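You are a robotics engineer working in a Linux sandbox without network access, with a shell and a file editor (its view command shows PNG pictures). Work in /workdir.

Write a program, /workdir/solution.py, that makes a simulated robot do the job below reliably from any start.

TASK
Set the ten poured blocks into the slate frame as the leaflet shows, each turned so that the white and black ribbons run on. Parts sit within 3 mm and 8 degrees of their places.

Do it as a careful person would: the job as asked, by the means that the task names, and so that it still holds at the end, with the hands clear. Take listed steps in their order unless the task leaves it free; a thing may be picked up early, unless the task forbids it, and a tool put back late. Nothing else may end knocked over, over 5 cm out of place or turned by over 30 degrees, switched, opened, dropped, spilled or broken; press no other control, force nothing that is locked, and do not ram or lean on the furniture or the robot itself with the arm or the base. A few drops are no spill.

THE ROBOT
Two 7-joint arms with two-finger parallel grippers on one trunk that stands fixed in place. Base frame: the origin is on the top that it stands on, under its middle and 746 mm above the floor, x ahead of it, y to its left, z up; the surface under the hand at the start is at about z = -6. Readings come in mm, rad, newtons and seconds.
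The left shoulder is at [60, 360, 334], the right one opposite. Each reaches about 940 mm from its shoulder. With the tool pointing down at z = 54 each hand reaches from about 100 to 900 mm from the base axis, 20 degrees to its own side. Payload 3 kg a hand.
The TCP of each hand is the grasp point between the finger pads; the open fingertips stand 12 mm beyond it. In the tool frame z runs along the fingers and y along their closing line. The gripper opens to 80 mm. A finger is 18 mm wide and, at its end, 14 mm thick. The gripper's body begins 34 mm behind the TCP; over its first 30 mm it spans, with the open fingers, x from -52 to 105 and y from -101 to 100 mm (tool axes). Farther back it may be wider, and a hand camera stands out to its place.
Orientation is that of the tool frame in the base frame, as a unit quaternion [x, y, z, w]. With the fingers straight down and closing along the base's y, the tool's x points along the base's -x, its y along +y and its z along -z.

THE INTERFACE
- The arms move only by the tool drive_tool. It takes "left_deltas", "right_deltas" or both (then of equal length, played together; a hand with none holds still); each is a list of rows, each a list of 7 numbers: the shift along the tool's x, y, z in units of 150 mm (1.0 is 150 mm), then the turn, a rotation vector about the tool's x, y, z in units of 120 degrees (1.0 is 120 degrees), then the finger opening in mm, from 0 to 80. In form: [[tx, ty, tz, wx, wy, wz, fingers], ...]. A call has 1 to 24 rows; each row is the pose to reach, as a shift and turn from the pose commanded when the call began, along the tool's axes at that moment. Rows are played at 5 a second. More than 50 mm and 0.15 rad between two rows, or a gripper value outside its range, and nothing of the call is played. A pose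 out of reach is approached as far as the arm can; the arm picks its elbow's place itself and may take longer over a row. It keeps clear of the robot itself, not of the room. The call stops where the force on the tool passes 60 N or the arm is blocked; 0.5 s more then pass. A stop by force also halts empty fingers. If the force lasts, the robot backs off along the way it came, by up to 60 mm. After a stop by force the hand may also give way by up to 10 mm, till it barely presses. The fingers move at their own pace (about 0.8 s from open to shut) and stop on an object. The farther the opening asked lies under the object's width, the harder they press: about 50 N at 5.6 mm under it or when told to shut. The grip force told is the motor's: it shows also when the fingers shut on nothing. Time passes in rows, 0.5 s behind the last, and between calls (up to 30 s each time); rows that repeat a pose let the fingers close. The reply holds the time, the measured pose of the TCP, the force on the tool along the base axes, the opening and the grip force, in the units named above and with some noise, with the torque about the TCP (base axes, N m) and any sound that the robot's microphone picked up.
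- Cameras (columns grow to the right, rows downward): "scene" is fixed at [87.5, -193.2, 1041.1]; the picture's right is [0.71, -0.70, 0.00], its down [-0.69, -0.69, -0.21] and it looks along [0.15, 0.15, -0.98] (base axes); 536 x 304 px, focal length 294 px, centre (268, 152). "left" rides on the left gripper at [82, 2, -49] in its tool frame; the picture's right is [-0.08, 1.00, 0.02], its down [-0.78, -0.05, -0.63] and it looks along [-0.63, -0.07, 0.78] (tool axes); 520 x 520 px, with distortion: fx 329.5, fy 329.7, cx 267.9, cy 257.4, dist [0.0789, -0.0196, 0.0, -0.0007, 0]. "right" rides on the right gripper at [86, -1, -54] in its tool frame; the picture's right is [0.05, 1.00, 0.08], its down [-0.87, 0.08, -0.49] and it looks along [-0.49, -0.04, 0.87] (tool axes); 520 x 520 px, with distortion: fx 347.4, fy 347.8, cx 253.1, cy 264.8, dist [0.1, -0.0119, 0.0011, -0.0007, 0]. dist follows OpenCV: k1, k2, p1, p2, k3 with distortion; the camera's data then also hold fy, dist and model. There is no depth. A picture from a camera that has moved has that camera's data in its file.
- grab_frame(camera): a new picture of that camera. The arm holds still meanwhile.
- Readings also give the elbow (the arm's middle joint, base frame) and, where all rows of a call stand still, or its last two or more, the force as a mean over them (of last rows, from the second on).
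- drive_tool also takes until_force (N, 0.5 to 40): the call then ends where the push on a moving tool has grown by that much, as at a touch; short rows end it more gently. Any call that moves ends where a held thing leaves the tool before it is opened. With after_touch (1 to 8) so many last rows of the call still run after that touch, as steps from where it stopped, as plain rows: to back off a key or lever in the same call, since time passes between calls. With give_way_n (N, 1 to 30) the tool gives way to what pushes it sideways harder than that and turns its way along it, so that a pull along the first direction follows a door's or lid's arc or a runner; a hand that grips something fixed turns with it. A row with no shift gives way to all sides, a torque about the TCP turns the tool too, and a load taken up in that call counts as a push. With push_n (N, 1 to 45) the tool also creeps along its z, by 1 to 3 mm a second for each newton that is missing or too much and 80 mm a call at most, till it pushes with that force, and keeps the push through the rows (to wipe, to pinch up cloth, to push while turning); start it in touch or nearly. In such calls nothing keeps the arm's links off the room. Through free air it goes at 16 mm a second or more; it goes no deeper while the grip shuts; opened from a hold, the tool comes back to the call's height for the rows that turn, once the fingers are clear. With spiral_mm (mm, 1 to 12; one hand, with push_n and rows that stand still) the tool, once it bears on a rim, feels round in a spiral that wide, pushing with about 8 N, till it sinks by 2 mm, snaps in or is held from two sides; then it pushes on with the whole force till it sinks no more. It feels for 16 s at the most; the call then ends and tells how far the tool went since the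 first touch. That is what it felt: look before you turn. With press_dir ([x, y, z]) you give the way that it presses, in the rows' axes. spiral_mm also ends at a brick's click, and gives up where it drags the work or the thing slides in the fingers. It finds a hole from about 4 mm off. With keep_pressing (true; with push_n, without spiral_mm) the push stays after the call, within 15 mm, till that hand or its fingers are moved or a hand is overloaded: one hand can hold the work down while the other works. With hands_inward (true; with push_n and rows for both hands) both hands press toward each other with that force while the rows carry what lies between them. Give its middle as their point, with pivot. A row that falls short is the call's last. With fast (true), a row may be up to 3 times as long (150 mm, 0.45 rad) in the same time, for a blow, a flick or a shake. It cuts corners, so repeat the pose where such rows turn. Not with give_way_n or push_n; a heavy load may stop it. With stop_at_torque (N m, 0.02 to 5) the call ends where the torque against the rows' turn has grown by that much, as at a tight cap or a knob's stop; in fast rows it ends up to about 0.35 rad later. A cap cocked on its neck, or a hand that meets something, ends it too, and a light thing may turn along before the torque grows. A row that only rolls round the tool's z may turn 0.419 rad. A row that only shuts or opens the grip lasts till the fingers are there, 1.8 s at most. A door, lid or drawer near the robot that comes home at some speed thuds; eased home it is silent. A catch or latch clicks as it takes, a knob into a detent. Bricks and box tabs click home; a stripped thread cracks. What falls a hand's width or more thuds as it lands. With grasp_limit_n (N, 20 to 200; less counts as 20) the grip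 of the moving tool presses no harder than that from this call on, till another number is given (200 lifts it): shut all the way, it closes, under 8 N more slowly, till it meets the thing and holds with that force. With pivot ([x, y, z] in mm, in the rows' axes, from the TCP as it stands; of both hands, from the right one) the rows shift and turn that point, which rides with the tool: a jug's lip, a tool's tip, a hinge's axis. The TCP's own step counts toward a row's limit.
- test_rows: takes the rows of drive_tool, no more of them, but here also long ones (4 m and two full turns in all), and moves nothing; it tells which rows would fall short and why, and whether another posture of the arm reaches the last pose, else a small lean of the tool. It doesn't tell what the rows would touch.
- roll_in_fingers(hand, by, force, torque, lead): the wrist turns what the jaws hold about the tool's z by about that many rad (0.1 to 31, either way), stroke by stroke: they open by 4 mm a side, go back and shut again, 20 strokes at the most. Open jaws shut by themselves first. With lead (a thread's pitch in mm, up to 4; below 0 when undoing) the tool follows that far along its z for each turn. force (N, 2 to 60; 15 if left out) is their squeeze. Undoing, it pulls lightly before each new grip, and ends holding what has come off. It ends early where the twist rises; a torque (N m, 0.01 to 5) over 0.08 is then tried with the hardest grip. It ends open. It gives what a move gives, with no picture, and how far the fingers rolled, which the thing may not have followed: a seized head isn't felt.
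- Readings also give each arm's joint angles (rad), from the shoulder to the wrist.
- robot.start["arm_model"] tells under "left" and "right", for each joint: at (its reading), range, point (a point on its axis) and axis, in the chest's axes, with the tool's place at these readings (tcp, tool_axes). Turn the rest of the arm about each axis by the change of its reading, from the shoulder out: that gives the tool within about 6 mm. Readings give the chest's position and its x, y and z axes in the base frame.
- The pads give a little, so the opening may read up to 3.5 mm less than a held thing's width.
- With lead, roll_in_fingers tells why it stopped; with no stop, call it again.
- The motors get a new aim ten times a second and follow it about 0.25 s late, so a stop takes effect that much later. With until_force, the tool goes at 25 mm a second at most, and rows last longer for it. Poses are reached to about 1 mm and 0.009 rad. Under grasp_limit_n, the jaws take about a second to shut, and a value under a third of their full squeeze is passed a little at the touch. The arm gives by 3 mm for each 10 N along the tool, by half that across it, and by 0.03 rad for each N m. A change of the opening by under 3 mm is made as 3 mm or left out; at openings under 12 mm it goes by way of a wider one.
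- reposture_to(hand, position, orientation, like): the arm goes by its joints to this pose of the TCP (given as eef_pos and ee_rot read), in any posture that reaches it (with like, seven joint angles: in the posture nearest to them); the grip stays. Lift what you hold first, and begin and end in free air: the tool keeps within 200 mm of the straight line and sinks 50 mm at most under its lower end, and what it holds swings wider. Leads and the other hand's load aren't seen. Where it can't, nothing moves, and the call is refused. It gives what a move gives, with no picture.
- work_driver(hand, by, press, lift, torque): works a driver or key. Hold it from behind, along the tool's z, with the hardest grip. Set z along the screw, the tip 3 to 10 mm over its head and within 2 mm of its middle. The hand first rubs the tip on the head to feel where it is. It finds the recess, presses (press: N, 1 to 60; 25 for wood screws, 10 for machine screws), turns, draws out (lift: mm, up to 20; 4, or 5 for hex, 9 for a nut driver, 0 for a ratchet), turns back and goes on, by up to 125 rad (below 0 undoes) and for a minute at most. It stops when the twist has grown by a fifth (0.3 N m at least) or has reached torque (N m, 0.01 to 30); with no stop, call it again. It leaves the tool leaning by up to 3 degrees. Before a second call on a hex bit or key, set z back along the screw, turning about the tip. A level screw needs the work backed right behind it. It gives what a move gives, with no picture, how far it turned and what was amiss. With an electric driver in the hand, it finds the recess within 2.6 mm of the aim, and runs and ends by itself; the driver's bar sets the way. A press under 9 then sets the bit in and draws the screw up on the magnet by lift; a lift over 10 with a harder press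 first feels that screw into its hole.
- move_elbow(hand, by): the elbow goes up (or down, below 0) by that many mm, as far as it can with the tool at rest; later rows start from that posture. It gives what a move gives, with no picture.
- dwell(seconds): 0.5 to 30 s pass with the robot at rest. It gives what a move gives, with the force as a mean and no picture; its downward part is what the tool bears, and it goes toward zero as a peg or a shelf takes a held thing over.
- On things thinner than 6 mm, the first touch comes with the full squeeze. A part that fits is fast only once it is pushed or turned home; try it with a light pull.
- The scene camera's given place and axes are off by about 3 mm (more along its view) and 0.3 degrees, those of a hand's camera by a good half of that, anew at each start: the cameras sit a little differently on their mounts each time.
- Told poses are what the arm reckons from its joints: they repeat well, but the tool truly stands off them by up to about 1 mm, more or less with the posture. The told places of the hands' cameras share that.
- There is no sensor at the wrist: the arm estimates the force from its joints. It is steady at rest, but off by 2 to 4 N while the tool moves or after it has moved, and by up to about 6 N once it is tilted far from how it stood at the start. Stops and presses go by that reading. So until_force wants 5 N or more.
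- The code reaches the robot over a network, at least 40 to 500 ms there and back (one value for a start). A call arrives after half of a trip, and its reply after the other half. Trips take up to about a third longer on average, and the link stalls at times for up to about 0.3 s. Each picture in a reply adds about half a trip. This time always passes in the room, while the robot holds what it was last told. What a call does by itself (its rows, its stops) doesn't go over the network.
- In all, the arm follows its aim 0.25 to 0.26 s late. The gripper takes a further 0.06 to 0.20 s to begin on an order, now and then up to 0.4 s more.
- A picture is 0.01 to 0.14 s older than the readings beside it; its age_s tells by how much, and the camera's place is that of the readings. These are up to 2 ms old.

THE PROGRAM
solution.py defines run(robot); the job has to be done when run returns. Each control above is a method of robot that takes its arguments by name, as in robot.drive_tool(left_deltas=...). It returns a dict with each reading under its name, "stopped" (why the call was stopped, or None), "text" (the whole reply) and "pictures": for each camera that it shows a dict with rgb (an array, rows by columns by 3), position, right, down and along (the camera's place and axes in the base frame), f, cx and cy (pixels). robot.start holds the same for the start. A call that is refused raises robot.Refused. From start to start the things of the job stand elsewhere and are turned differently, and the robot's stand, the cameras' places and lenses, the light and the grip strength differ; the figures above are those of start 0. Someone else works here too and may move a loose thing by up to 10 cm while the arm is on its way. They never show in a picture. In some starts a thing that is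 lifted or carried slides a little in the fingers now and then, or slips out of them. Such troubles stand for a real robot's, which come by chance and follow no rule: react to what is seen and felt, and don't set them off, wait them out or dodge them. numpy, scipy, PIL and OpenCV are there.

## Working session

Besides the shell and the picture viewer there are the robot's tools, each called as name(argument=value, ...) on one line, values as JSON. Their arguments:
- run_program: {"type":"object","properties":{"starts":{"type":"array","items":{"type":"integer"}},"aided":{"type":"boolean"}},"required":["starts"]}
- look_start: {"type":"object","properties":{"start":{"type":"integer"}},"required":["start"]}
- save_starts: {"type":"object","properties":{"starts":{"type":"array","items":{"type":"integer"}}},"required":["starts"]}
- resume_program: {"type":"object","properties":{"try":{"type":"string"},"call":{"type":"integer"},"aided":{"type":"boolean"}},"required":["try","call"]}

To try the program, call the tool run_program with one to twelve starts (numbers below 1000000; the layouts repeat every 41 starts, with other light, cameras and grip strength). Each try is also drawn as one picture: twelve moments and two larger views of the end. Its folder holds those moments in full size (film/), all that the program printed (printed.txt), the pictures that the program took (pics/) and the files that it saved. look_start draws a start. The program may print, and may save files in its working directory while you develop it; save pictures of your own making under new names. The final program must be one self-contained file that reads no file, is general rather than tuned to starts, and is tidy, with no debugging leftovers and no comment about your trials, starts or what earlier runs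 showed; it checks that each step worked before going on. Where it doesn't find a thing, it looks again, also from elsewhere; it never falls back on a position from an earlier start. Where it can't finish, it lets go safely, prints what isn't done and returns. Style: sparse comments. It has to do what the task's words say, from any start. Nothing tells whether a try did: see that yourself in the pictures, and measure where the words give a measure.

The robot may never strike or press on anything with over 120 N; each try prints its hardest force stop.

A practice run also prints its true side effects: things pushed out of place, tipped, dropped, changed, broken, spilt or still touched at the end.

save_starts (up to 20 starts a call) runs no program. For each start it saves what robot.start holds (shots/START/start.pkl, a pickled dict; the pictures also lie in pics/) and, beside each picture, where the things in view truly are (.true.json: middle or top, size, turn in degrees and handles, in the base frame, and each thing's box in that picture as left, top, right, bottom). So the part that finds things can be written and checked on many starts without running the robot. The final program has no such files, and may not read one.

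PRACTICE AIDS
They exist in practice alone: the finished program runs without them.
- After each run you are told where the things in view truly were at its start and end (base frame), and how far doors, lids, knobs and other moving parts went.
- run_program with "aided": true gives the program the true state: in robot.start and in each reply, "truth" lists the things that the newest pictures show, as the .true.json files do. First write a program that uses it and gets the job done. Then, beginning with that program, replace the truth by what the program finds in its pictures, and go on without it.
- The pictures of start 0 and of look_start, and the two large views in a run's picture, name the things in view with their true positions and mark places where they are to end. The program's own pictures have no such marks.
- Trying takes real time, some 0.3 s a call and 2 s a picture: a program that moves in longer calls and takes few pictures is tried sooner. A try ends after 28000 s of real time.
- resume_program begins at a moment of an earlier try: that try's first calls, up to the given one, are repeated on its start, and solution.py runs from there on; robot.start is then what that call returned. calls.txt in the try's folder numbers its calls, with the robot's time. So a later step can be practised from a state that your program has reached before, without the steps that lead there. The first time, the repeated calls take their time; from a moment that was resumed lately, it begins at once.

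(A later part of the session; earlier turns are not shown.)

run_program(starts=[2071,2084,2065,2067,2058,2081,2050,2053,2062,2073,2083,2090])

```text
start 2071: the program ran to its end; ended at 392 s after 266 calls; force stops 0; side effects: none; picture: runs/052_start2071/film.png
truly, at the start (base frame, mm): slate frame middle [387.0, 263.0, 3.0], turned 144.0 degrees; low purple block middle [521.0, 452.0, 3.0], turned 10.0 degrees; tall purple block middle [497.0, 93.0, 10.0], turned -140.0 degrees; tall blue block middle [148.0, 21.0, 10.0], turned -27.0 degrees; low blue block middle [252.0, 91.0, 3.0], turned -152.0 degrees; low green block middle [279.0, -129.0, 3.0], turned 109.0 degrees; tall green block middle [364.0, -30.0, 10.0], turned -105.0 degrees; tall yellow block middle [676.0, 230.0, 10.0], turned -169.0 degrees; low yellow block middle [681.0, 435.0, 3.0], turned 163.0 degrees; low red block middle [618.0, 338.0, 3.0], turned -41.0 degrees; tall red block middle [801.0, 307.0, 10.0], turned 152.0 degrees; leaflet middle [574.0, -96.0, 117.0], turned -141.0 degrees
truly, at the end (base frame, mm): slate frame middle [387.0, 263.0, 3.0], turned 144.0 degrees; low purple block middle [457.0, 168.0, 14.0], turned 144.0 degrees; tall purple block middle [489.0, 213.0, 22.0], turned 143.0 degrees; tall blue block middle [411.0, 202.0, 22.0], turned 144.0 degrees; low blue block middle [444.0, 247.0, 14.0], turned 143.0 degrees; low green block middle [366.0, 235.0, 14.0], turned 144.0 degrees; tall green block middle [399.0, 281.0, 22.0], turned 144.0 degrees; tall yellow block middle [321.0, 268.0, 22.0], turned 144.0 degrees; low yellow block middle [354.0, 313.0, 14.0], turned 143.0 degrees; low red block middle [276.0, 301.0,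 14.0], turned 144.0 degrees; tall red block middle [309.0, 347.0, 22.0], turned 144.0 degrees
All ten blocks sit in the frame as the leaflet shows.

start 2084: the program ran to its end; ended at 516 s after 337 calls; force stops 0; side effects: none; picture: runs/052_start2084/film.png
truly, at the start (base frame, mm): slate frame middle [278.0, 330.0, 5.0], turned -178.0 degrees; low purple block middle [481.0, 110.0, 4.0], turned 54.0 degrees; tall purple block middle [419.0, 497.0, 12.0], turned 157.0 degrees; tall blue block middle [454.0, 600.0, 12.0], turned -175.0 degrees; low blue block middle [255.0, 472.0, 4.0], turned 24.0 degrees; low green block middle [263.0, 590.0, 4.0], turned 113.0 degrees; tall green block middle [168.0, -115.0, 12.0], turned 11.0 degrees; tall yellow block middle [104.0, 102.0, 12.0], turned -84.0 degrees; low yellow block middle [400.0, 61.0, 4.0], turned 177.0 degrees; low red block middle [151.0, 555.0, 4.0], turned 39.0 degrees; tall red block middle [365.0, 183.0, 12.0], turned -136.0 degrees; leaflet middle [632.0, 343.0, 118.0], turned -88.0 degrees
truly, at the end (base frame, mm): slate frame middle [317.0, 327.0, 5.0], turned -178.0 degrees; low purple block middle [426.0, 296.0, 15.0], turned -179.0 degrees; tall purple block middle [424.0, 351.0, 23.0], turned -178.0 degrees; tall blue block middle [372.0, 295.0, 23.0], turned -178.0 degrees; low blue block middle [371.0, 349.0, 15.0], turned -178.0 degrees; low green block middle [318.0, 292.0, 15.0], turned -178.0 degrees; tall green block middle [316.0, 347.0, 23.0], turned -178.0 degrees; tall yellow block middle [264.0, 292.0, 23.0], turned -178.0 degrees; low yellow block middle [263.0, 344.0, 15.0], turned -178.0 degrees; low red block middle [211.0, 289.0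, 15.0], turned -178.0 degrees; tall red block middle [209.0, 343.0, 23.0], turned -178.0 degrees
Setback: the left hand fell short: out of reach
Setback: the right hand fell short: stopped in row 3 (right hand): the held thing left the tool; the commanded pose is now the measured one
All ten blocks sit in the frame as the leaflet shows.

start 2065: the program ran to its end; ended at 649 s after 393 calls; force stops 0; side effects: none; picture: runs/052_start2065/film.png
truly, at the start (base frame, mm): slate frame middle [477.0, 165.0, 7.0], turned -148.0 degrees; low purple block middle [562.0, 332.0, 6.0], turned 99.0 degrees; tall purple block middle [447.0, 401.0, 14.0], turned -38.0 degrees; tall blue block middle [230.0, -61.0, 14.0], turned -1.0 degrees; low blue block middle [46.0, 233.0, 6.0], turned 143.0 degrees; low green block middle [779.0, 317.0, 6.0], turned 166.0 degrees; tall green block middle [163.0, -11.0, 14.0], turned 5.0 degrees; tall yellow block middle [343.0, -13.0, 14.0], turned 105.0 degrees; low yellow block middle [196.0, 166.0, 6.0], turned 79.0 degrees; low red block middle [394.0, 356.0, 6.0], turned -132.0 degrees; tall red block middle [632.0, 260.0, 14.0], turned 20.0 degrees; leaflet middle [550.0, -61.0, 139.0], turned -138.0 degrees
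truly, at the end (base frame, mm): slate frame middle [477.0, 165.0, 7.0], turned -148.0 degrees; low purple block middle [581.0, 192.0, 17.0], turned -149.0 degrees; tall purple block middle [554.0, 236.0, 24.0], turned -149.0 degrees; tall blue block middle [538.0, 164.0, 24.0], turned -148.0 degrees; low blue block middle [510.0, 209.0, 17.0], turned -148.0 degrees; low green block middle [494.0, 137.0, 17.0], turned -148.0 degrees; tall green block middle [467.0, 181.0, 24.0], turned -148.0 degrees; tall yellow block middle [451.0, 110.0, 24.0], turned -148.0 degrees; low yellow block middle [423.0, 155.0, 17.0], turned -148.0 degrees; low red block middle [405.0, 83.0, 17.0], turned -149.0 degrees; tall red block middle [378.0, 127.0, 24.0], turned -148.0 degrees
Setback: there is no way to carry the low yellow block
Setback: the left hand fell short: stopped in row 1 (left hand): the held thing left the tool; the commanded pose is now the measured one
Setback: the right hand fell short: stopped in row 11 (right hand): the held thing left the tool; the commanded pose is now the measured one
All ten blocks sit in the frame as the leaflet shows.

start 2067: the program ran to its end; ended at 410 s after 245 calls; force stops 0; side effects: none; picture: runs/052_start2067/film.png
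truly, at the start (base frame, mm): slate frame middle [296.0, 62.0, 4.0], turned 58.0 degrees; low purple block middle [98.0, -127.0, 3.0], turned 4.0 degrees; tall purple block middle [578.0, 336.0, 11.0], turned -31.0 degrees; tall blue block middle [410.0, -17.0, 11.0], turned 149.0 degrees; low blue block middle [453.0, 440.0, 3.0], turned 54.0 degrees; low green block middle [742.0, 236.0, 3.0], turned 145.0 degrees; tall green block middle [523.0, 273.0, 11.0], turned -116.0 degrees; tall yellow block middle [134.0, 139.0, 11.0], turned -53.0 degrees; low yellow block middle [269.0, -152.0, 3.0], turned -100.0 degrees; low red block middle [568.0, 104.0, 3.0], turned -27.0 degrees; tall red block middle [463.0, 213.0, 11.0], turned -101.0 degrees; leaflet middle [569.0, -109.0, 122.0], turned -135.0 degrees
truly, at the end (base frame, mm): slate frame middle [296.0, 61.0, 4.0], turned 58.0 degrees; low purple block middle [211.0, -11.0, 14.0], turned 57.0 degrees; tall purple block middle [257.0, -39.0, 21.0], turned 58.0 degrees; tall blue block middle [240.0, 34.0, 21.0], turned 58.0 degrees; low blue block middle [284.0, 6.0, 14.0], turned 58.0 degrees; low green block middle [268.0, 78.0, 14.0], turned 58.0 degrees; tall green block middle [314.0, 50.0, 21.0], turned 58.0 degrees; tall yellow block middle [295.0, 124.0, 21.0], turned 58.0 degrees; low yellow block middle [341.0, 96.0, 14.0], turned 58.0 degrees; low red block middle [325.0, 169.0, 14.0], turned 58.0 degrees; tall red block middle [370.0, 141.0, 21.0], turned 58.0 degrees
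All ten blocks sit in the frame as the leaflet shows.

start 2058: the program ran to its end; ended at 367 s after 262 calls; force stops 0; side effects: none; picture: runs/052_start2058/film.png
truly, at the start (base frame, mm): slate frame middle [345.0, 241.0, 2.0], turned -42.0 degrees; low purple block middle [133.0, 160.0, 2.0], turned -125.0 degrees; tall purple block middle [574.0, 518.0, 9.0], turned -16.0 degrees; tall blue block middle [254.0, -33.0, 9.0], turned 25.0 degrees; low blue block middle [234.0, 96.0, 2.0], turned -69.0 degrees; low green block middle [361.0, 507.0, 2.0], turned 70.0 degrees; tall green block middle [356.0, 53.0, 9.0], turned 122.0 degrees; tall yellow block middle [518.0, 311.0, 9.0], turned 61.0 degrees; low yellow block middle [539.0, 436.0, 2.0], turned -27.0 degrees; low red block middle [412.0, 334.0, 2.0], turned -53.0 degrees; tall red block middle [95.0, 77.0, 9.0], turned -41.0 degrees; leaflet middle [613.0, 121.0, 129.0], turned -132.0 degrees
truly, at the end (base frame, mm): slate frame middle [346.0, 241.0, 2.0], turned -42.0 degrees; low purple block middle [291.0, 336.0, 13.0], turned -42.0 degrees; tall purple block middle [256.0, 297.0, 20.0], turned -42.0 degrees; tall blue block middle [329.0, 301.0, 20.0], turned -42.0 degrees; low blue block middle [294.0, 262.0, 13.0], turned -43.0 degrees; low green block middle [368.0, 265.0, 13.0], turned -42.0 degrees; tall green block middle [332.0, 227.0, 20.0], turned -43.0 degrees; tall yellow block middle [406.0, 231.0, 20.0], turned -43.0 degrees; low yellow block middle [372.0, 192.0, 13.0], turned -42.0 degrees; low red block middle [444.0, 195.0, 13.0], turned -42.0 degrees; tall red block middle [410.0, 157.0, 20.0], turned -42.0 degrees
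All ten blocks sit in the frame as the leaflet shows.

start 2081: the program ran to its end; ended at 453 s after 272 calls; force stops 0; side effects: none; picture: runs/052_start2081/film.png
truly, at the start (base frame, mm): slate frame middle [428.0, 172.0, 8.0], turned -149.0 degrees; low purple block middle [-26.0, 125.0, 7.0], turned -83.0 degrees; tall purple block middle [494.0, 472.0, 14.0], turned 5.0 degrees; tall blue block middle [184.0, -110.0, 14.0], turned 69.0 degrees; low blue block middle [642.0, 461.0, 7.0], turned 25.0 degrees; low green block middle [503.0, 365.0, 7.0], turned -66.0 degrees; tall green block middle [285.0, 369.0, 14.0], turned 40.0 degrees; tall yellow block middle [248.0, 198.0, 14.0], turned 108.0 degrees; low yellow block middle [595.0, 264.0, 7.0], turned 77.0 degrees; low red block middle [216.0, 18.0, 7.0], turned 94.0 degrees; tall red block middle [269.0, 280.0, 14.0], turned 93.0 degrees; leaflet middle [626.0, -3.0, 140.0], turned -137.0 degrees
truly, at the end (base frame, mm): slate frame middle [429.0, 173.0, 8.0], turned -149.0 degrees; low purple block middle [530.0, 197.0, 18.0], turned -149.0 degrees; tall purple block middle [505.0, 241.0, 25.0], turned -149.0 degrees; tall blue block middle [488.0, 172.0, 25.0], turned -149.0 degrees; low blue block middle [462.0, 215.0, 18.0], turned -149.0 degrees; low green block middle [445.0, 146.0, 18.0], turned -149.0 degrees; tall green block middle [420.0, 189.0, 25.0], turned -149.0 degrees; tall yellow block middle [402.0, 120.0, 25.0], turned -149.0 degrees; low yellow block middle [376.0, 163.0, 18.0], turned -149.0 degrees; low red block middle [359.0, 94.0, 18.0], turned -149.0 degrees; tall red block middle [334.0, 138.0, 25.0], turned -149.0 degrees
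All ten blocks sit in the frame as the leaflet shows.

start 2050: the program ran to its end; ended at 635 s after 440 calls; force stops 0; side effects: none; picture: runs/052_start2050/film.png
truly, at the start (base frame, mm): slate frame middle [359.0, 7.0, 2.0], turned -96.0 degrees; low purple block middle [353.0, 318.0, 2.0], turned -106.0 degrees; tall purple block middle [86.0, -169.0, 9.0], turned 106.0 degrees; tall blue block middle [495.0, 5.0, 9.0], turned -135.0 degrees; low blue block middle [237.0, -7.0, 2.0], turned 143.0 degrees; low green block middle [241.0, 128.0, 2.0], turned 9.0 degrees; tall green block middle [449.0, 333.0, 9.0], turned -112.0 degrees; tall yellow block middle [174.0, -270.0, 9.0], turned -21.0 degrees; low yellow block middle [413.0, -225.0, 2.0], turned -139.0 degrees; low red block middle [145.0, -51.0, 2.0], turned -16.0 degrees; tall red block middle [175.0, 262.0, 9.0], turned 53.0 degrees; leaflet middle [640.0, -27.0, 132.0], turned -95.0 degrees
truly, at the end (base frame, mm): slate frame middle [358.0, 9.0, 2.0], turned -95.0 degrees; low purple block middle [398.0, 106.0, 12.0], turned -95.0 degrees; tall purple block middle [348.0, 111.0, 19.0], turned -96.0 degrees; tall blue block middle [394.0, 57.0, 19.0], turned -96.0 degrees; low blue block middle [344.0, 60.0, 12.0], turned -95.0 degrees; low green block middle [389.0, 6.0, 12.0], turned -95.0 degrees; tall green block middle [339.0, 11.0, 19.0], turned -95.0 degrees; tall yellow block middle [385.0, -44.0, 19.0], turned -95.0 degrees; low yellow block middle [334.0, -39.0, 12.0], turned -95.0 degrees; low red block middle [379.0, -94.0, 12.0], turned -95.0 degrees; tall red block middle [330.0, -90.0, 19.0], turned -96.0 degrees
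Setback: the low yellow block is held too deep to go in
Setback: no block that is due can be found and reached
All ten blocks sit in the frame as the leaflet shows.

start 2053: the program ran to its end; ended at 539 s after 350 calls; force stops 0; side effects: none; picture: runs/052_start2053/film.png
truly, at the start (base frame, mm): slate frame middle [375.0, -84.0, 6.0], turned -92.0 degrees; low purple block middle [201.0, -147.0, 6.0], turned 68.0 degrees; tall purple block middle [220.0, -239.0, 13.0], turned 67.0 degrees; tall blue block middle [292.0, -342.0, 13.0], turned -15.0 degrees; low blue block middle [333.0, -270.0, 6.0], turned 115.0 degrees; low green block middle [182.0, 163.0, 6.0], turned -26.0 degrees; tall green block middle [460.0, 112.0, 13.0], turned -171.0 degrees; tall yellow block middle [424.0, -325.0, 13.0], turned 172.0 degrees; low yellow block middle [457.0, 235.0, 6.0], turned 126.0 degrees; low red block middle [254.0, -12.0, 6.0], turned -95.0 degrees; tall red block middle [492.0, -45.0, 13.0], turned -116.0 degrees; leaflet middle [666.0, -34.0, 124.0], turned -90.0 degrees
truly, at the end (base frame, mm): slate frame middle [375.0, -84.0, 6.0], turned -92.0 degrees; low purple block middle [411.0, 16.0, 16.0], turned -92.0 degrees; tall purple block middle [361.0, 17.0, 23.0], turned -93.0 degrees; tall blue block middle [410.0, -35.0, 23.0], turned -92.0 degrees; low blue block middle [359.0, -33.0, 16.0], turned -92.0 degrees; low green block middle [407.0, -85.0, 16.0], turned -92.0 degrees; tall green block middle [356.0, -83.0, 23.0], turned -93.0 degrees; tall yellow block middle [405.0, -136.0, 23.0], turned -93.0 degrees; low yellow block middle [354.0, -133.0, 16.0], turned -93.0 degrees; low red block middle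 [403.0, -186.0, 16.0], turned -92.0 degrees; tall red block middle [353.0, -184.0, 23.0], turned -92.0 degrees
Setback: the low green block does not go in
All ten blocks sit in the frame as the leaflet shows.

start 2062: the program ran to its end; ended at 476 s after 254 calls; force stops 0; side effects: none; picture: runs/052_start2062/film.png
truly, at the start (base frame, mm): slate frame middle [426.0, 23.0, 9.0], turned -86.0 degrees; low purple block middle [389.0, 291.0, 8.0], turned -154.0 degrees; tall purple block middle [177.0, 58.0, 16.0], turned 106.0 degrees; tall blue block middle [599.0, 326.0, 16.0], turned 14.0 degrees; low blue block middle [527.0, -238.0, 8.0], turned -165.0 degrees; low green block middle [290.0, 71.0, 8.0], turned 23.0 degrees; tall green block middle [191.0, -128.0, 16.0], turned 89.0 degrees; tall yellow block middle [233.0, 206.0, 16.0], turned -175.0 degrees; low yellow block middle [255.0, -358.0, 8.0], turned 125.0 degrees; low red block middle [258.0, 294.0, 8.0], turned -16.0 degrees; tall red block middle [382.0, -266.0, 16.0], turned 42.0 degrees; leaflet middle [683.0, 39.0, 121.0], turned -93.0 degrees
truly, at the end (base frame, mm): slate frame middle [426.0, 23.0, 9.0], turned -86.0 degrees; low purple block middle [454.0, 142.0, 20.0], turned -85.0 degrees; tall purple block middle [395.0, 137.0, 28.0], turned -85.0 degrees; tall blue block middle [457.0, 83.0, 28.0], turned -86.0 degrees; low blue block middle [399.0, 79.0, 20.0], turned -86.0 degrees; low green block middle [462.0, 26.0, 20.0], turned -86.0 degrees; tall green block middle [404.0, 22.0, 28.0], turned -86.0 degrees; tall yellow block middle [466.0, -32.0, 28.0], turned -85.0 degrees; low yellow block middle [409.0, -37.0, 20.0], turned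 -86.0 degrees; low red block middle [471.0, -90.0, 20.0], turned -85.0 degrees; tall red block middle [413.0, -94.0, 28.0], turned -85.0 degrees
All ten blocks sit in the frame as the leaflet shows.

start 2073: the program ran to its end; ended at 496 s after 281 calls; force stops 0; side effects: none; picture: runs/052_start2073/film.png
truly, at the start (base frame, mm): slate frame middle [378.0, -11.0, 2.0], turned -166.0 degrees; low purple block middle [314.0, -345.0, 2.0], turned 155.0 degrees; tall purple block middle [250.0, -254.0, 9.0], turned -35.0 degrees; tall blue block middle [277.0, 200.0, 9.0], turned -32.0 degrees; low blue block middle [362.0, 122.0, 2.0], turned -29.0 degrees; low green block middle [385.0, 204.0, 2.0], turned 35.0 degrees; tall green block middle [172.0, -61.0, 9.0], turned 115.0 degrees; tall yellow block middle [495.0, 310.0, 9.0], turned -85.0 degrees; low yellow block middle [373.0, -203.0, 2.0], turned 80.0 degrees; low red block middle [613.0, -319.0, 2.0], turned 29.0 degrees; tall red block middle [449.0, -191.0, 9.0], turned 127.0 degrees; leaflet middle [677.0, -48.0, 117.0], turned -88.0 degrees
truly, at the end (base frame, mm): slate frame middle [378.0, -10.0, 2.0], turned -166.0 degrees; low purple block middle [483.0, -17.0, 12.0], turned -166.0 degrees; tall purple block middle [471.0, 32.0, 19.0], turned -166.0 degrees; tall blue block middle [434.0, -29.0, 19.0], turned -166.0 degrees; low blue block middle [423.0, 20.0, 12.0], turned -165.0 degrees; low green block middle [386.0, -42.0, 12.0], turned -166.0 degrees; tall green block middle [373.0, 8.0, 19.0], turned -167.0 degrees; tall yellow block middle [337.0, -54.0, 19.0], turned -166.0 degrees; low yellow block middle [324.0, -4.0, 12.0], turned -166.0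 degrees; low red block middle [287.0, -65.0, 12.0], turned -166.0 degrees; tall red block middle [275.0, -16.0, 19.0], turned -166.0 degrees
All ten blocks sit in the frame as the leaflet shows.

start 2083: the program ran to its end; ended at 512 s after 335 calls; force stops 0; side effects: none; picture: runs/052_start2083/film.png
truly, at the start (base frame, mm): slate frame middle [296.0, -73.0, 5.0], turned 177.0 degrees; low purple block middle [381.0, 326.0, 4.0], turned -33.0 degrees; tall purple block middle [313.0, -362.0, 12.0], turned -135.0 degrees; tall blue block middle [227.0, 169.0, 12.0], turned -143.0 degrees; low blue block middle [236.0, 244.0, 4.0], turned 165.0 degrees; low green block middle [634.0, 229.0, 4.0], turned -125.0 degrees; tall green block middle [332.0, -249.0, 12.0], turned 82.0 degrees; tall yellow block middle [496.0, -247.0, 12.0], turned -64.0 degrees; low yellow block middle [467.0, -407.0, 4.0], turned -115.0 degrees; low red block middle [243.0, -427.0, 4.0], turned -33.0 degrees; tall red block middle [433.0, 189.0, 12.0], turned 44.0 degrees; leaflet middle [678.0, -31.0, 127.0], turned -84.0 degrees
truly, at the end (base frame, mm): slate frame middle [296.0, -73.0, 5.0], turned 177.0 degrees; low purple block middle [402.0, -113.0, 15.0], turned 177.0 degrees; tall purple block middle [406.0, -59.0, 23.0], turned 176.0 degrees; tall blue block middle [349.0, -111.0, 23.0], turned 177.0 degrees; low blue block middle [352.0, -57.0, 15.0], turned 177.0 degrees; low green block middle [295.0, -107.0, 15.0], turned 177.0 degrees; tall green block middle [298.0, -54.0, 23.0], turned 177.0 degrees; tall yellow block middle [241.0, -105.0, 23.0], turned 176.0 degrees; low yellow block middle [244.0, -51.0, 15.0], turned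 177.0 degrees; low red block middle [186.0, -101.0, 15.0], turned 176.0 degrees; tall red block middle [189.0, -47.0, 23.0], turned 177.0 degrees
Setback: the right hand fell short: stopped in row 5 (right hand): the held thing left the tool; the commanded pose is now the measured one
Setback: the right hand fell short: stopped in row 1 (right hand): the held thing left the tool; the commanded pose is now the measured one
All ten blocks sit in the frame as the leaflet shows.

start 2090: the program ran to its end; ended at 407 s after 283 calls; force stops 0; side effects: none; picture: runs/052_start2090/film.png
truly, at the start (base frame, mm): slate frame middle [343.0, -41.0, 4.0], turned -91.0 degrees; low purple block middle [459.0, -42.0, 4.0], turned 9.0 degrees; tall purple block middle [203.0, -207.0, 11.0], turned -100.0 degrees; tall blue block middle [262.0, -265.0, 11.0], turned -11.0 degrees; low blue block middle [378.0, 183.0, 4.0], turned -65.0 degrees; low green block middle [162.0, 11.0, 4.0], turned 9.0 degrees; tall green block middle [573.0, 220.0, 11.0], turned 55.0 degrees; tall yellow block middle [122.0, -79.0, 11.0], turned 25.0 degrees; low yellow block middle [203.0, -101.0, 4.0], turned -111.0 degrees; low red block middle [226.0, -386.0, 4.0], turned -177.0 degrees; tall red block middle [227.0, 268.0, 11.0], turned 37.0 degrees; leaflet middle [616.0, -139.0, 138.0], turned -95.0 degrees
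truly, at the end (base frame, mm): slate frame middle [343.0, -41.0, 4.0], turned -91.0 degrees; low purple block middle [377.0, 59.0, 14.0], turned -92.0 degrees; tall purple block middle [327.0, 60.0, 21.0], turned -92.0 degrees; tall blue block middle [376.0, 8.0, 21.0], turned -91.0 degrees; low blue block middle [326.0, 10.0, 14.0], turned -92.0 degrees; low green block middle [374.0, -41.0, 14.0], turned -92.0 degrees; tall green block middle [325.0, -41.0, 21.0], turned -91.0 degrees; tall yellow block middle [374.0, -91.0, 21.0], turned -91.0 degrees; low yellow block middle [323.0, -90.0, 14.0], turned -91.0 degrees; low red block middle [372.0, -142.0, 14.0], turned -92.0 degrees; tall red block middle [322.0, -141.0, 21.0], turned -91.0 degrees
All ten blocks sit in the frame as the leaflet shows.
```

```bash
cd /workdir; cmp solution.py dev/final_052.py && echo same; wc -l solution.py; python dev/lint.py; ls; ls -d */*052* 2>/dev/null | head -20; cat dev/measure.py
```

```text
same
1958 solution.py
unused globals ['run']
unused methods []
unused attrs set()
unused local hover {'self'}
long []
dev
pics
runs
shots
solution.py
src
start0
view
dev/final_052.py
runs/052_start2050
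runs/052_start2053
runs/052_start2058
runs/052_start2062
runs/052_start2065
runs/052_start2067
runs/052_start2071
runs/052_start2073
runs/052_start2081
runs/052_start2083
runs/052_start2084
runs/052_start2090
import sys,numpy as np
P=np.array([[1.172*(c-2),y] for c in range(5) for y in (.734,-.438)]); low=np.isin(range(10),(0,3,4,7,8))
for l in sys.stdin:
    n,*r=l.split(';'); a=np.array([x.split() for x in r],float); f,b=a[0],a[1:]
    t=np.radians(f[3]); q=(b[:,:2]-f[:2])@np.array([[np.cos(t),-np.sin(t)],[np.sin(t),np.cos(t)]])
    u=(q*P).sum()/(P*P).sum(); z=f[2]+u*(.234-.203+np.where(low,.391,.719)/2)
    print(n,'width %.1f  worst xy %.1f mm  z %.1f mm  turn %.0f deg'%(u,np.linalg.norm(q-u*P,axis=1).max(),abs(b[:,2]-z).max(),abs((b[:,3]-f[3]+180)%360-180).max()))
```

```bash
cd /workdir; ls runs/052_start2050 runs/052_start2050/film; for s in 2050 2053 2065 2084 2083; do echo == $s; cat runs/052_start$s/printed.txt; done; ls runs | tail -20
```

```text
runs/052_start2050:
calls.txt
film
film.png
pics
printed.txt
solution.py

runs/052_start2050/film:
00_0s.png
01_27s.png
02_64s.png
03_92s.png
04_118s.png
05_149s.png
06_201s.png
07_253s.png
08_317s.png
09_392s.png
10_518s.png
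11_635s.png
== 2050
Setback: the low yellow block is held too deep to go in
Setback: no block that is due can be found and reached
All ten blocks sit in the frame as the leaflet shows.
== 2053
Setback: the low green block does not go in
All ten blocks sit in the frame as the leaflet shows.
== 2065
Setback: there is no way to carry the low yellow block
Setback: the left hand fell short: stopped in row 1 (left hand): the held thing left the tool; the commanded pose is now the measured one
Setback: the right hand fell short: stopped in row 11 (right hand): the held thing left the tool; the commanded pose is now the measured one
All ten blocks sit in the frame as the leaflet shows.
== 2084
Setback: the left hand fell short: out of reach
Setback: the right hand fell short: stopped in row 3 (right hand): the held thing left the tool; the commanded pose is now the measured one
All ten blocks sit in the frame as the leaflet shows.
== 2083
Setback: the right hand fell short: stopped in row 5 (right hand): the held thing left the tool; the commanded pose is now the measured one
Setback: the right hand fell short: stopped in row 1 (right hand): the held thing left the tool; the commanded pose is now the measured one
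All ten blocks sit in the frame as the leaflet shows.
049_start1105
049_start1118
051_start1005
051_start1040
051_start1059
051_start17
051_start31
051_start8
052_start2050
052_start2053
052_start2058
052_start2062
052_start2065
052_start2067
052_start2071
052_start2073
052_start2081
052_start2083
052_start2084
052_start2090
```

```bash
cd /workdir; sed -n 1,420p solution.py
```

```text
"""Sets the ten poured blocks into the slate frame as the leaflet shows.

Lengths are in mm and angles in rad, in the base frame. A tool pose is [x, y, z, yaw, lean];
a positive lean raises the camera's side of the hand. A block's place is
[x, y, z, yaw, cant, roll], with z at its lowest point; cant and roll are 0 when it lies face up.
"""
from collections import Counter
from contextlib import suppress
from copy import copy
from functools import partial
from itertools import chain, cycle, islice, product

import cv2
import numpy as np
from scipy.optimize import least_squares
from scipy.spatial.transform import Rotation

HANDS = ("left", "right")

# Proportions of the set, in block widths. The frame's x runs along it, its y away from the brass plate.
LOW, TALL = 0.391, 0.719
RIM, FLOOR = 0.406, 0.234
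SLAB = np.array([3.109, 1.5])
POCKET, PITCH = 0.523, 1.172
POCKETS = np.array([[PITCH * (column - 2), y] for column in range(5) for y in (0.734, -0.438)])
BRASS, BRASS_AT, BRASS_TOP = np.array([0.76, 0.129]), np.array([0, -1.241]), 0.431

# A block has the number of its pocket. The leaflet's steps: the low blocks chequerwise, then the tall ones.
STEPS = ((8, 7, 4, 3, 0), (9, 6, 5, 2, 1))
HEIGHTS = np.array([LOW if k in STEPS[0] else TALL for k in range(10)])
COLOURS = ("purple", "blue", "green", "yellow", "red")
NAMES = [f"{'low' if k in STEPS[0] else 'tall'} {COLOURS[k // 2]} block" for k in range(10)]

# Proportions of the leaflet, in its widths.
LEAFLET_DEPTH, LEAFLET_SLOPE, LEAFLET_HEIGHT = 0.468, np.pi / 3, 0.632
PANEL_AT, PANEL_UNIT = np.array([0.24, 0.1675]), 0.0706  # its view from above, and a block's width there
WALL_SKEW = 0.05  # how far the leaflet may stand askew to the wall

TIP = 12.0  # from the TCP to the fingertips


def other(hand):
    return HANDS[hand == "left"]


def wrap(angle):
    return (angle + np.pi) % (2 * np.pi) - np.pi


def turn(yaw):
    c, s = np.cos(yaw), np.sin(yaw)
    return np.array([[c, -s, 0], [s, c, 0], [0, 0, 1]])


def tool_axes(pose):
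    """The tool's axes as columns, for one pose or an array of them."""
    cy, sy, cl, sl = np.cos(pose[..., 3]), np.sin(pose[..., 3]), np.cos(pose[..., 4]), np.sin(pose[..., 4])
    entries = [-cy * cl, -sy, -cy * sl, -sy * cl, cy, -sy * sl, sl, 0 * sl, -cl]
    return np.stack(entries, -1).reshape(*pose.shape[:-1], 3, 3)


def pose_of(position, axes):
    return np.r_[position, np.arctan2(-axes[0, 1], axes[1, 1]), np.arctan2(axes[2, 0], -axes[2, 2])]


def block_axes(place):
    return Rotation.from_euler("ZXY", place[3:]).as_matrix() if is_tumbled(place) else turn(place[3])


def is_tumbled(place):
    return bool(place[4] or place[5])


def readings(axes):
    """The yaws, cants and rolls that describe a tumbled block as rolled about a fairly level side; most level first."""
    found = []
    for quarters in range(4):
        x, y, z = (axes @ turn(quarters * np.pi / 2)).T
        roll = wrap(np.arctan2(-x[2], z[2]) - np.pi / 2) + np.pi / 2
        if -0.12 < roll < np.pi + 0.12:
            found.append([np.arctan2(-y[0], y[1]), np.arcsin(np.clip(y[2], -1, 1)), roll])
    found.sort(key=lambda angles: abs(angles[1]))
    return found[:1] + [angles for angles in found[1:] if abs(angles[1]) < 0.4]


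def apart(place, other_place):
    return np.linalg.norm(place[:2] - other_place[:2])


def is_near(place, other_place, distance, angle=None):
    return apart(place, other_place) < distance and (angle is None or abs(wrap(place[3] - other_place[3])) < angle)


def raised(pose, by):
    return np.r_[pose[:2], pose[2] + by, pose[3:]]


def outside(excess):
    """Signed distance to a solid, from how far a point lies beyond each of its bounds."""
    return np.linalg.norm(np.maximum(excess, 0), axis=-1) + np.minimum(excess.max(-1), 0)


def box_distance(points, centre, half, yaw=0.0):
    return outside(np.abs((points - centre) @ turn(yaw)) - half)


class Scene:
    """What is known of the things on the table."""

    def __init__(self):
        self.table = -5.0     # the table's height, a guess until the frame is measured
        self.unit = 46.0      # a block's width, likewise
        self.frame = None     # x, y, yaw
        self.leaflet = None   # x, y of the middle of its front foot, yaw, width
        self.blocks = {}      # number: place
        self.lost = {}        # number: last known place
        self.seated = set()

    def move_frame(self, frame):
        self.frame = frame
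        self.blocks.update({k: self.seat(k) for k in self.seated})

    def seat(self, k):
        x, y, yaw = self.frame
        offset = turn(yaw) @ [*POCKETS[k], FLOOR] * self.unit
        return np.r_[offset + [x, y, self.table], yaw, 0, 0]

    def is_in_seat(self, k, place):
        seat = self.seat(k)
        return is_near(place, seat, 3, 0.1) and abs(place[2] - seat[2]) < 3 and not is_tumbled(place)

    def missing(self):
        return [k for k in range(10) if k not in self.blocks]

    def forget(self, k):
        self.seated.discard(k)
        if k in self.blocks:
            self.lost[k] = self.blocks.pop(k)

    def half_size(self, k):
        return np.array([1, 1, HEIGHTS[k]]) * self.unit / 2

    def block_box(self, k, place=None):
        place, half = self.blocks[k] if place is None else place, self.half_size(k)
        if is_tumbled(place):
            half = np.abs(turn(-place[3]) @ block_axes(place)) @ half
        return place[:3] + [0, 0, half[2]], half, place[3]

    def place_of(self, k, centre, axes):
        angles = [np.arctan2(-axes[0, 1], axes[1, 1]), 0, 0]
        if axes[2, 2] < np.cos(0.12):
            angles = min(readings(axes), key=lambda reading: abs(wrap(reading[0] - angles[0])))
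        place = np.r_[centre, angles]
        return raised(place, -self.block_box(k, place)[1][2])

    def lies_plainly(self, k):
        return self.blocks[k][2] < self.table + 5 and not is_tumbled(self.blocks[k])

    def frame_box(self):
        half = np.append(SLAB, RIM / 2) * self.unit
        return np.append(self.frame[:2], self.table + half[2]), half, self.frame[2]

    def boxes(self, without=None):
        boxes = [self.block_box(k) for k in self.blocks if k != without]
        return boxes + ([self.frame_box()] if self.frame is not None else [])

    def leaflet_distance(self, points):
        """Distance to the leaflet and to the wall, which may stand right behind it."""
        x, y, yaw, width = self.leaflet
        side, back, up = np.moveaxis((points - [x, y, self.table]) @ turn(yaw), -1, 0)
        face = np.maximum(up * np.cos(LEAFLET_SLOPE) - back * np.sin(LEAFLET_SLOPE), up - LEAFLET_HEIGHT * width)
        beside = np.abs(side) - width / 2
        wedge = outside(np.stack([beside, np.maximum(face, -back)], -1))
        return np.minimum(wedge, LEAFLET_DEPTH * width - back - WALL_SKEW * np.maximum(beside, 0))


# ---------------------------------------------------------------- arms and paths

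# Balls (x, y, z, radius) that cover the hand and wrist in the tool's axes, and the robot's fixed parts.
HAND_BALLS = np.array([[0, y, z, 24] for y in range(-80, 81, 32) for z in (-57, -91)]
                      + [[-38, 0, -62, 19], [-38, 0, -72, 19], [88, 0, -66, 21], [55, 0, -84, 12],
                         [-22, 62, -135, 27], [0, 0, -140, 46], [0, 0, -192, 48], [0, 0, -243, 48]], float)
COLUMN_BALLS = np.array([[60, y, z, 62] for y in (-360, 360) for z in range(150, 271, 40)], float)
MAST_BALLS = np.array([[0, 0, 10, 50], [0, 0, 45, 42]]
                      + [[18 - 0.21 * z, 0, z, 16] for z in (*range(120, 420, 25), *range(420, 1000, 45))], float)
MAST_PLATE = np.array([-17.0, 0, 95]), np.array([93.0, 26, 11])
FOOT_RADIUS, FOOT_HEIGHT = 105.0, 150.0

ROOM_GAP = 10.0
TIP_GAP = 3.0  # the fingertips never touch the frame
ROW_SHIFT, ROW_TURN = 45.0, 0.135


def finger_balls(opening):
    outline = [(x, out, 9, 3) for x in (-6, 0, 6) for out in (3, 11)]
    outline += [(x, out, z, 4) for x in (-5, 5) for out, z in ((11, -2), (14, -12), (19, -24))]
    return np.array([[x, side * (opening / 2 + out), z, r] for x, out, z, r in outline for side in (-1, 1)])


def tip_depth(lean):
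    """How far the fingertips' lowest corner lies under the TCP."""
    return TIP * np.cos(lean) + 9 * abs(np.sin(lean))


def place_balls(balls, poses):
    return poses[..., None, :3] + balls[:, :3] @ np.swapaxes(tool_axes(poses), -1, -2)


def ball_gap(centres, radii, balls):
    """Smallest gap between each set of moving balls and the fixed ones."""
    flat, fixed = centres.reshape(-1, 3).astype(np.float32), balls.astype(np.float32)
    squares = (flat ** 2).sum(1)[:, None] - 2 * flat @ fixed[:, :3].T + (fixed[:, :3] ** 2).sum(1)
    gaps = (np.sqrt(np.maximum(squares, 0)) - fixed[:, 3]).min(1)
    return (gaps.reshape(centres.shape[:-1]) - radii).min(-1)


def row_count(start, end):
    shift, spin = (np.linalg.norm(part, axis=-1) for part in np.split(end - start, [3], -1))
    return np.maximum(shift / ROW_SHIFT, spin / ROW_TURN)


def cheapest(plans):
    return sorted(plans, key=lambda plan: plan.cost)


class Arm:
    """Kinematics of one arm, for many postures at once."""

    LINK_RADII = np.array([60, 60, 62, 62, 60, 60, 60, 58, 55, 52, 52], float)

    def __init__(self, name, start):
        model, chest = start["arm_model"][name], np.array(start["chest position"])
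        self.at = np.array(model["at"])
        self.limits = np.array(model["range"]).T
        self.axis = np.array(model["axis"])
        self.point = np.array(model["point"]) + chest
        self.tcp = np.array(model["tcp"]) + chest
        self.tool = np.array(model["tool_axes"]).T
        self.cross = np.array([np.cross(np.eye(3), axis) for axis in self.axis])
        self.base = self.point[0, :2]

    def bearing(self, point):
        x, y = point[:2] - self.base
        return np.arctan2(y, x)

    def forward(self, joints):
        rotation, shift = np.eye(3)[None], np.zeros((len(joints), 3))
        points, axes = np.empty((2, len(joints), 7, 3))
        for i, angle in enumerate((joints - self.at).T[:, :, None, None]):
            points[:, i], axes[:, i] = rotation @ self.point[i] + shift, rotation @ self.axis[i]
            cross = self.cross[i]
            rotation = rotation @ (np.eye(3) + np.sin(angle) * cross + (1 - np.cos(angle)) * (cross @ cross))
            shift = points[:, i] - rotation @ self.point[i]
        return rotation @ self.tcp + shift, rotation @ self.tool, points, axes

    def follow(self, joints, paths):
        """Joint angles along tool paths by least joint motion, as the robot moves, and each path's worst miss."""
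        history, miss = [], np.zeros(len(paths))
        for poses in np.swapaxes(paths, 0, 1):
            wanted = tool_axes(poses)
            for _ in range(2):
                tcp, tool, points, axes = self.forward(joints)
                error = np.hstack([poses[:, :3] - tcp, 100 * np.cross(tool, wanted, axis=1).sum(2)])
                jacobian = np.concatenate([np.cross(axes, tcp[:, None] - points), 200 * axes], 2)
                step = self.least_step(jacobian, error)
                bounded = np.clip(joints + step, *self.limits) - joints
                stuck = np.abs(bounded - step) > 1e-9
                if stuck.any():
                    bounded *= stuck
                    rest = error - np.einsum("nj,nji->ni", bounded, jacobian)
                    step = bounded + self.least_step(jacobian * ~stuck[..., None], rest)
                joints = np.clip(joints + step, *self.limits)
            miss = np.maximum(miss, np.linalg.norm(error, axis=1))
            history.append(joints)
        return np.stack(history, 1), miss

    @staticmethod
    def least_step(jacobian, error):
        square = np.swapaxes(jacobian, 1, 2) @ jacobian + 4 * np.eye(6)
        return np.clip((jacobian @ np.linalg.solve(square, error[..., None]))[..., 0], -0.5, 0.5)

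    def balls(self, joints, carried):
        """Centres of the balls on the links, followed by those of the balls that the tool carries."""
        tcp, tool, points, axes = self.forward(joints)
        shoulder, upper, elbow, wrist = points[:, 1], points[:, 2] - points[:, 1], points[:, 3], points[:, 5]
        back = axes[:, 4] * np.sign(np.sum(axes[:, 4] * (elbow - wrist), 1))[:, None]
        links = [shoulder + 68 * axes[:, 1], shoulder - 68 * axes[:, 1], shoulder + 0.4 * upper, shoulder + 0.8 * upper,
                 elbow + 55 * axes[:, 3], elbow - 55 * axes[:, 3], wrist + 270 * back,
                 wrist + 180 * back + 30 * axes[:, 5], wrist + 90 * back + 60 * axes[:, 5],
                 wrist + 75 * axes[:, 5], wrist]
        centres = np.hstack([np.stack(links, 1), tcp[:, None] + carried[:, :3] @ np.swapaxes(tool, 1, 2)])
        return centres, np.append(self.LINK_RADII, carried[:, 3])


class Route:
    def __init__(self, rows, strain, waypoints, joints):
        self.cost, self.strain, self.waypoints, self.joints = rows + strain, strain, waypoints, joints


class Planner:
    """Finds tool paths that the arm can follow clear of the room and of the robot itself."""

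    STEPS_PER_LEG = 12

    def __init__(self, scene, arms):
        self.scene, self.arms = scene, arms
        self.random = np.random.default_rng(0)

    def fixed_gap(self, centres, radii):
        off_axis = np.min([np.linalg.norm(centres[..., :2] - arm.base, axis=-1) for arm in self.arms.values()], 0)
        foot = outside(np.stack([off_axis - FOOT_RADIUS, centres[..., 2] - FOOT_HEIGHT], -1))
        solid = (np.minimum(foot, box_distance(centres, *MAST_PLATE)) - radii).min(-1)
        return np.minimum(ball_gap(centres, radii, np.vstack([MAST_BALLS, COLUMN_BALLS])), solid)

    def room_gap(self, centres, radii):
        if self.scene.leaflet is None:
            return np.full(centres.shape[:-2], 1e3)
        return (self.scene.leaflet_distance(centres) - radii).min(-1)

    def hand_gap(self, pose, opening, without):
        """Gap that hand and fingers keep to everything but one block."""
        balls = np.vstack([HAND_BALLS, finger_balls(opening)])
        centres, radii = place_balls(balls, pose), balls[:, 3]
        gaps = [(box_distance(centres, *box) - radii).min() for box in self.scene.boxes(without)]
        return min(*gaps, gaps[-1] - TIP_GAP / 2, (centres[:, 2] - radii).min() - self.scene.table,
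                   self.room_gap(centres, radii) - ROOM_GAP + 2, self.fixed_gap(centres, radii) + 1)

    def way_out(self, place, margin):
        """The level shift that brings a block out from under an arm's foot, which overhangs the table."""
        base = min((arm.base for arm in self.arms.values()), key=lambda base: np.linalg.norm(place[:2] - base))
        away = place[:2] - base
        distance = outside(np.abs(away @ turn(place[3])[:2, :2]) - self.scene.unit / 2)
        return np.r_[away / np.linalg.norm(away) * max(0, FOOT_RADIUS + margin - distance), 0, 0, 0]

    def gaps(self, hand, joints, other_joints, loaded):
        arm = self.arms[hand]
        between = [[0, 0, 18, 0.75 * self.scene.unit]] if loaded else [[0, y, 0, 16] for y in (-36, 36)]
        centres, radii = arm.balls(joints, np.vstack([HAND_BALLS, between]))
        links = len(arm.LINK_RADII)
        height = (centres[:, :links, 2] - radii[:links]).min(1) - self.scene.table
        room = np.minimum(self.room_gap(centres[:, 2:], radii[2:]), height - 60)
        other_centres, other_radii = self.arms[other(hand)].balls(other_joints[None], HAND_BALLS)
        own = np.linalg.norm(centres[:, :4, None] - centres[:, None, links - 2:], axis=-1)
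        robot = np.min([self.fixed_gap(centres[:, 3:], radii[3:]),
                        ball_gap(centres[:, 3:], radii[3:], np.column_stack([other_centres[0], other_radii])),
                        (own - radii[:4, None] - radii[links - 2:]).min((1, 2))], 0)
        return room - ROOM_GAP, robot

    def is_roomy(self, hand, joints):
        centres, radii = self.arms[hand].balls(joints[None], HAND_BALLS)
        return self.room_gap(centres[:, 2:], radii[2:])[0] > 40

    def swing_is_clear(self, hand, start, goal, other_joints):
        way = np.linspace(start, goal, 40)
        room, robot = self.gaps(hand, way, other_joints, False)
        centres, radii = self.arms[hand].balls(way, np.vstack([HAND_BALLS, finger_balls(80)]))
        lowest = (centres[..., 2] - radii).min(1)
        return all(gap.min() > min(wanted, gap[0] - 1) for gap, wanted in ((room, 25), (robot, 15), (lowest, 90)))

    def detours(self, hand, start, goal, count):
        """Pairs of poses to pass between start and goal: the straight way first, then ever wider ones."""
        base = self.arms[hand].base
        middle = (start + goal) / 2
        outward = (middle[:2] - base) / np.linalg.norm(middle[:2] - base)
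        hub = np.array([*(base + 430 * outward), middle[2]])
        pairs = [(start + (goal - start) / 3, goal - (goal - start) / 3),
                 (np.r_[hub, start[3:]], np.r_[hub, goal[3:]]),
                 (np.r_[start[:2], max(start[2], 190), start[3:]], np.r_[goal[:2], max(goal[2], 190), goal[3:]])]
        while len(pairs) < count:
            shares = np.sort(self.random.uniform(0, 1, (2, 2)), 0)[:, [0, 0, 0, 1, 1]]
            pair = start + (goal - start) * shares
            pair[:, :2] += self.random.normal(0, 1, (2, 2)) * self.random.choice([30, 70, 130])
            pair[:, 2] += self.random.choice([0, 0, 80, 200])
            pairs.append(pair)
        return pairs[:count]

    def routes(self, hand, trips, other_joints, loaded=False, detours=3):
        """For each trip (joints, start, goal, last), the routes by way of goal to last, best first."""
        owners, waypoints = [], []
        for i, (_, start, goal, last) in enumerate(trips):
            short = wrap(goal[3] - start[3])
            for spin in (short, short - np.copysign(2 * np.pi, short)):
                end = np.r_[goal[:3], start[3] + spin, goal[4]]
                for pair in self.detours(hand, start, end, detours) if abs(spin) < 5.6 else []:
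                    if abs(pair[0][3] - start[3]) < 3:  # the first turn is always made the short way round
                        owners.append(i)
                        waypoints.append([start, *pair, end, end + last - goal])
        found = [[] for _ in trips]
        for first in range(0, len(owners), 150):
            batch = slice(first, first + 150)
            joints = np.array([trips[i][0] for i in owners[batch]])
            rated = self.rate(hand, joints, np.array(waypoints[batch]), other_joints, loaded)
            for i, route in zip(owners[batch], rated):
                if route:
                    found[i].append(route)
        return [cheapest(routes) for routes in found]

    def rate(self, hand, joints, waypoints, other_joints, loaded):
        arm, steps = self.arms[hand], self.STEPS_PER_LEG
        shares = np.arange(1, steps + 1)[:, None] / steps
        paths = waypoints[:, :-1, None] + np.diff(waypoints, axis=1)[:, :, None] * shares
        history, miss = arm.follow(joints, paths.reshape(len(joints), -1, 5))
        history = np.concatenate([joints[:, None], history], 1)
        for n, way in enumerate(waypoints):
            folded = history[n, 3 * steps:, 3].max() > arm.limits[1, 3] - 0.07
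            if miss[n] > 8 or folded or np.abs(np.diff(history[n], axis=0)).max() > 0.55:
                yield None
                continue
            room, robot = self.gaps(hand, history[n], other_joints, loaded)
            if room.min() < min(0, room[0] - 1) or robot.min() < min(0, robot[0] - 1):
                yield None
                continue
            slack = np.minimum(history[n] - arm.limits[0], arm.limits[1] - history[n]).min(1)
            elbow, wrist = history[n, :, 3], history[n, :, 5]
            comforts = (room, 25, 0.5), (robot, 20, 0.6), (slack, 0.15, 120), (elbow, 0.9, 60), (wrist, 0.45, 80)
            strain = sum(weight * np.maximum(wanted - value, 0) for value, wanted, weight in comforts)
            strain = strain[steps // 2:].max() + strain[-1] + strain.mean()
            yield Route(row_count(way[:-1], way[1:]).sum(), strain, way[1:], history[n, 3 * steps])
```

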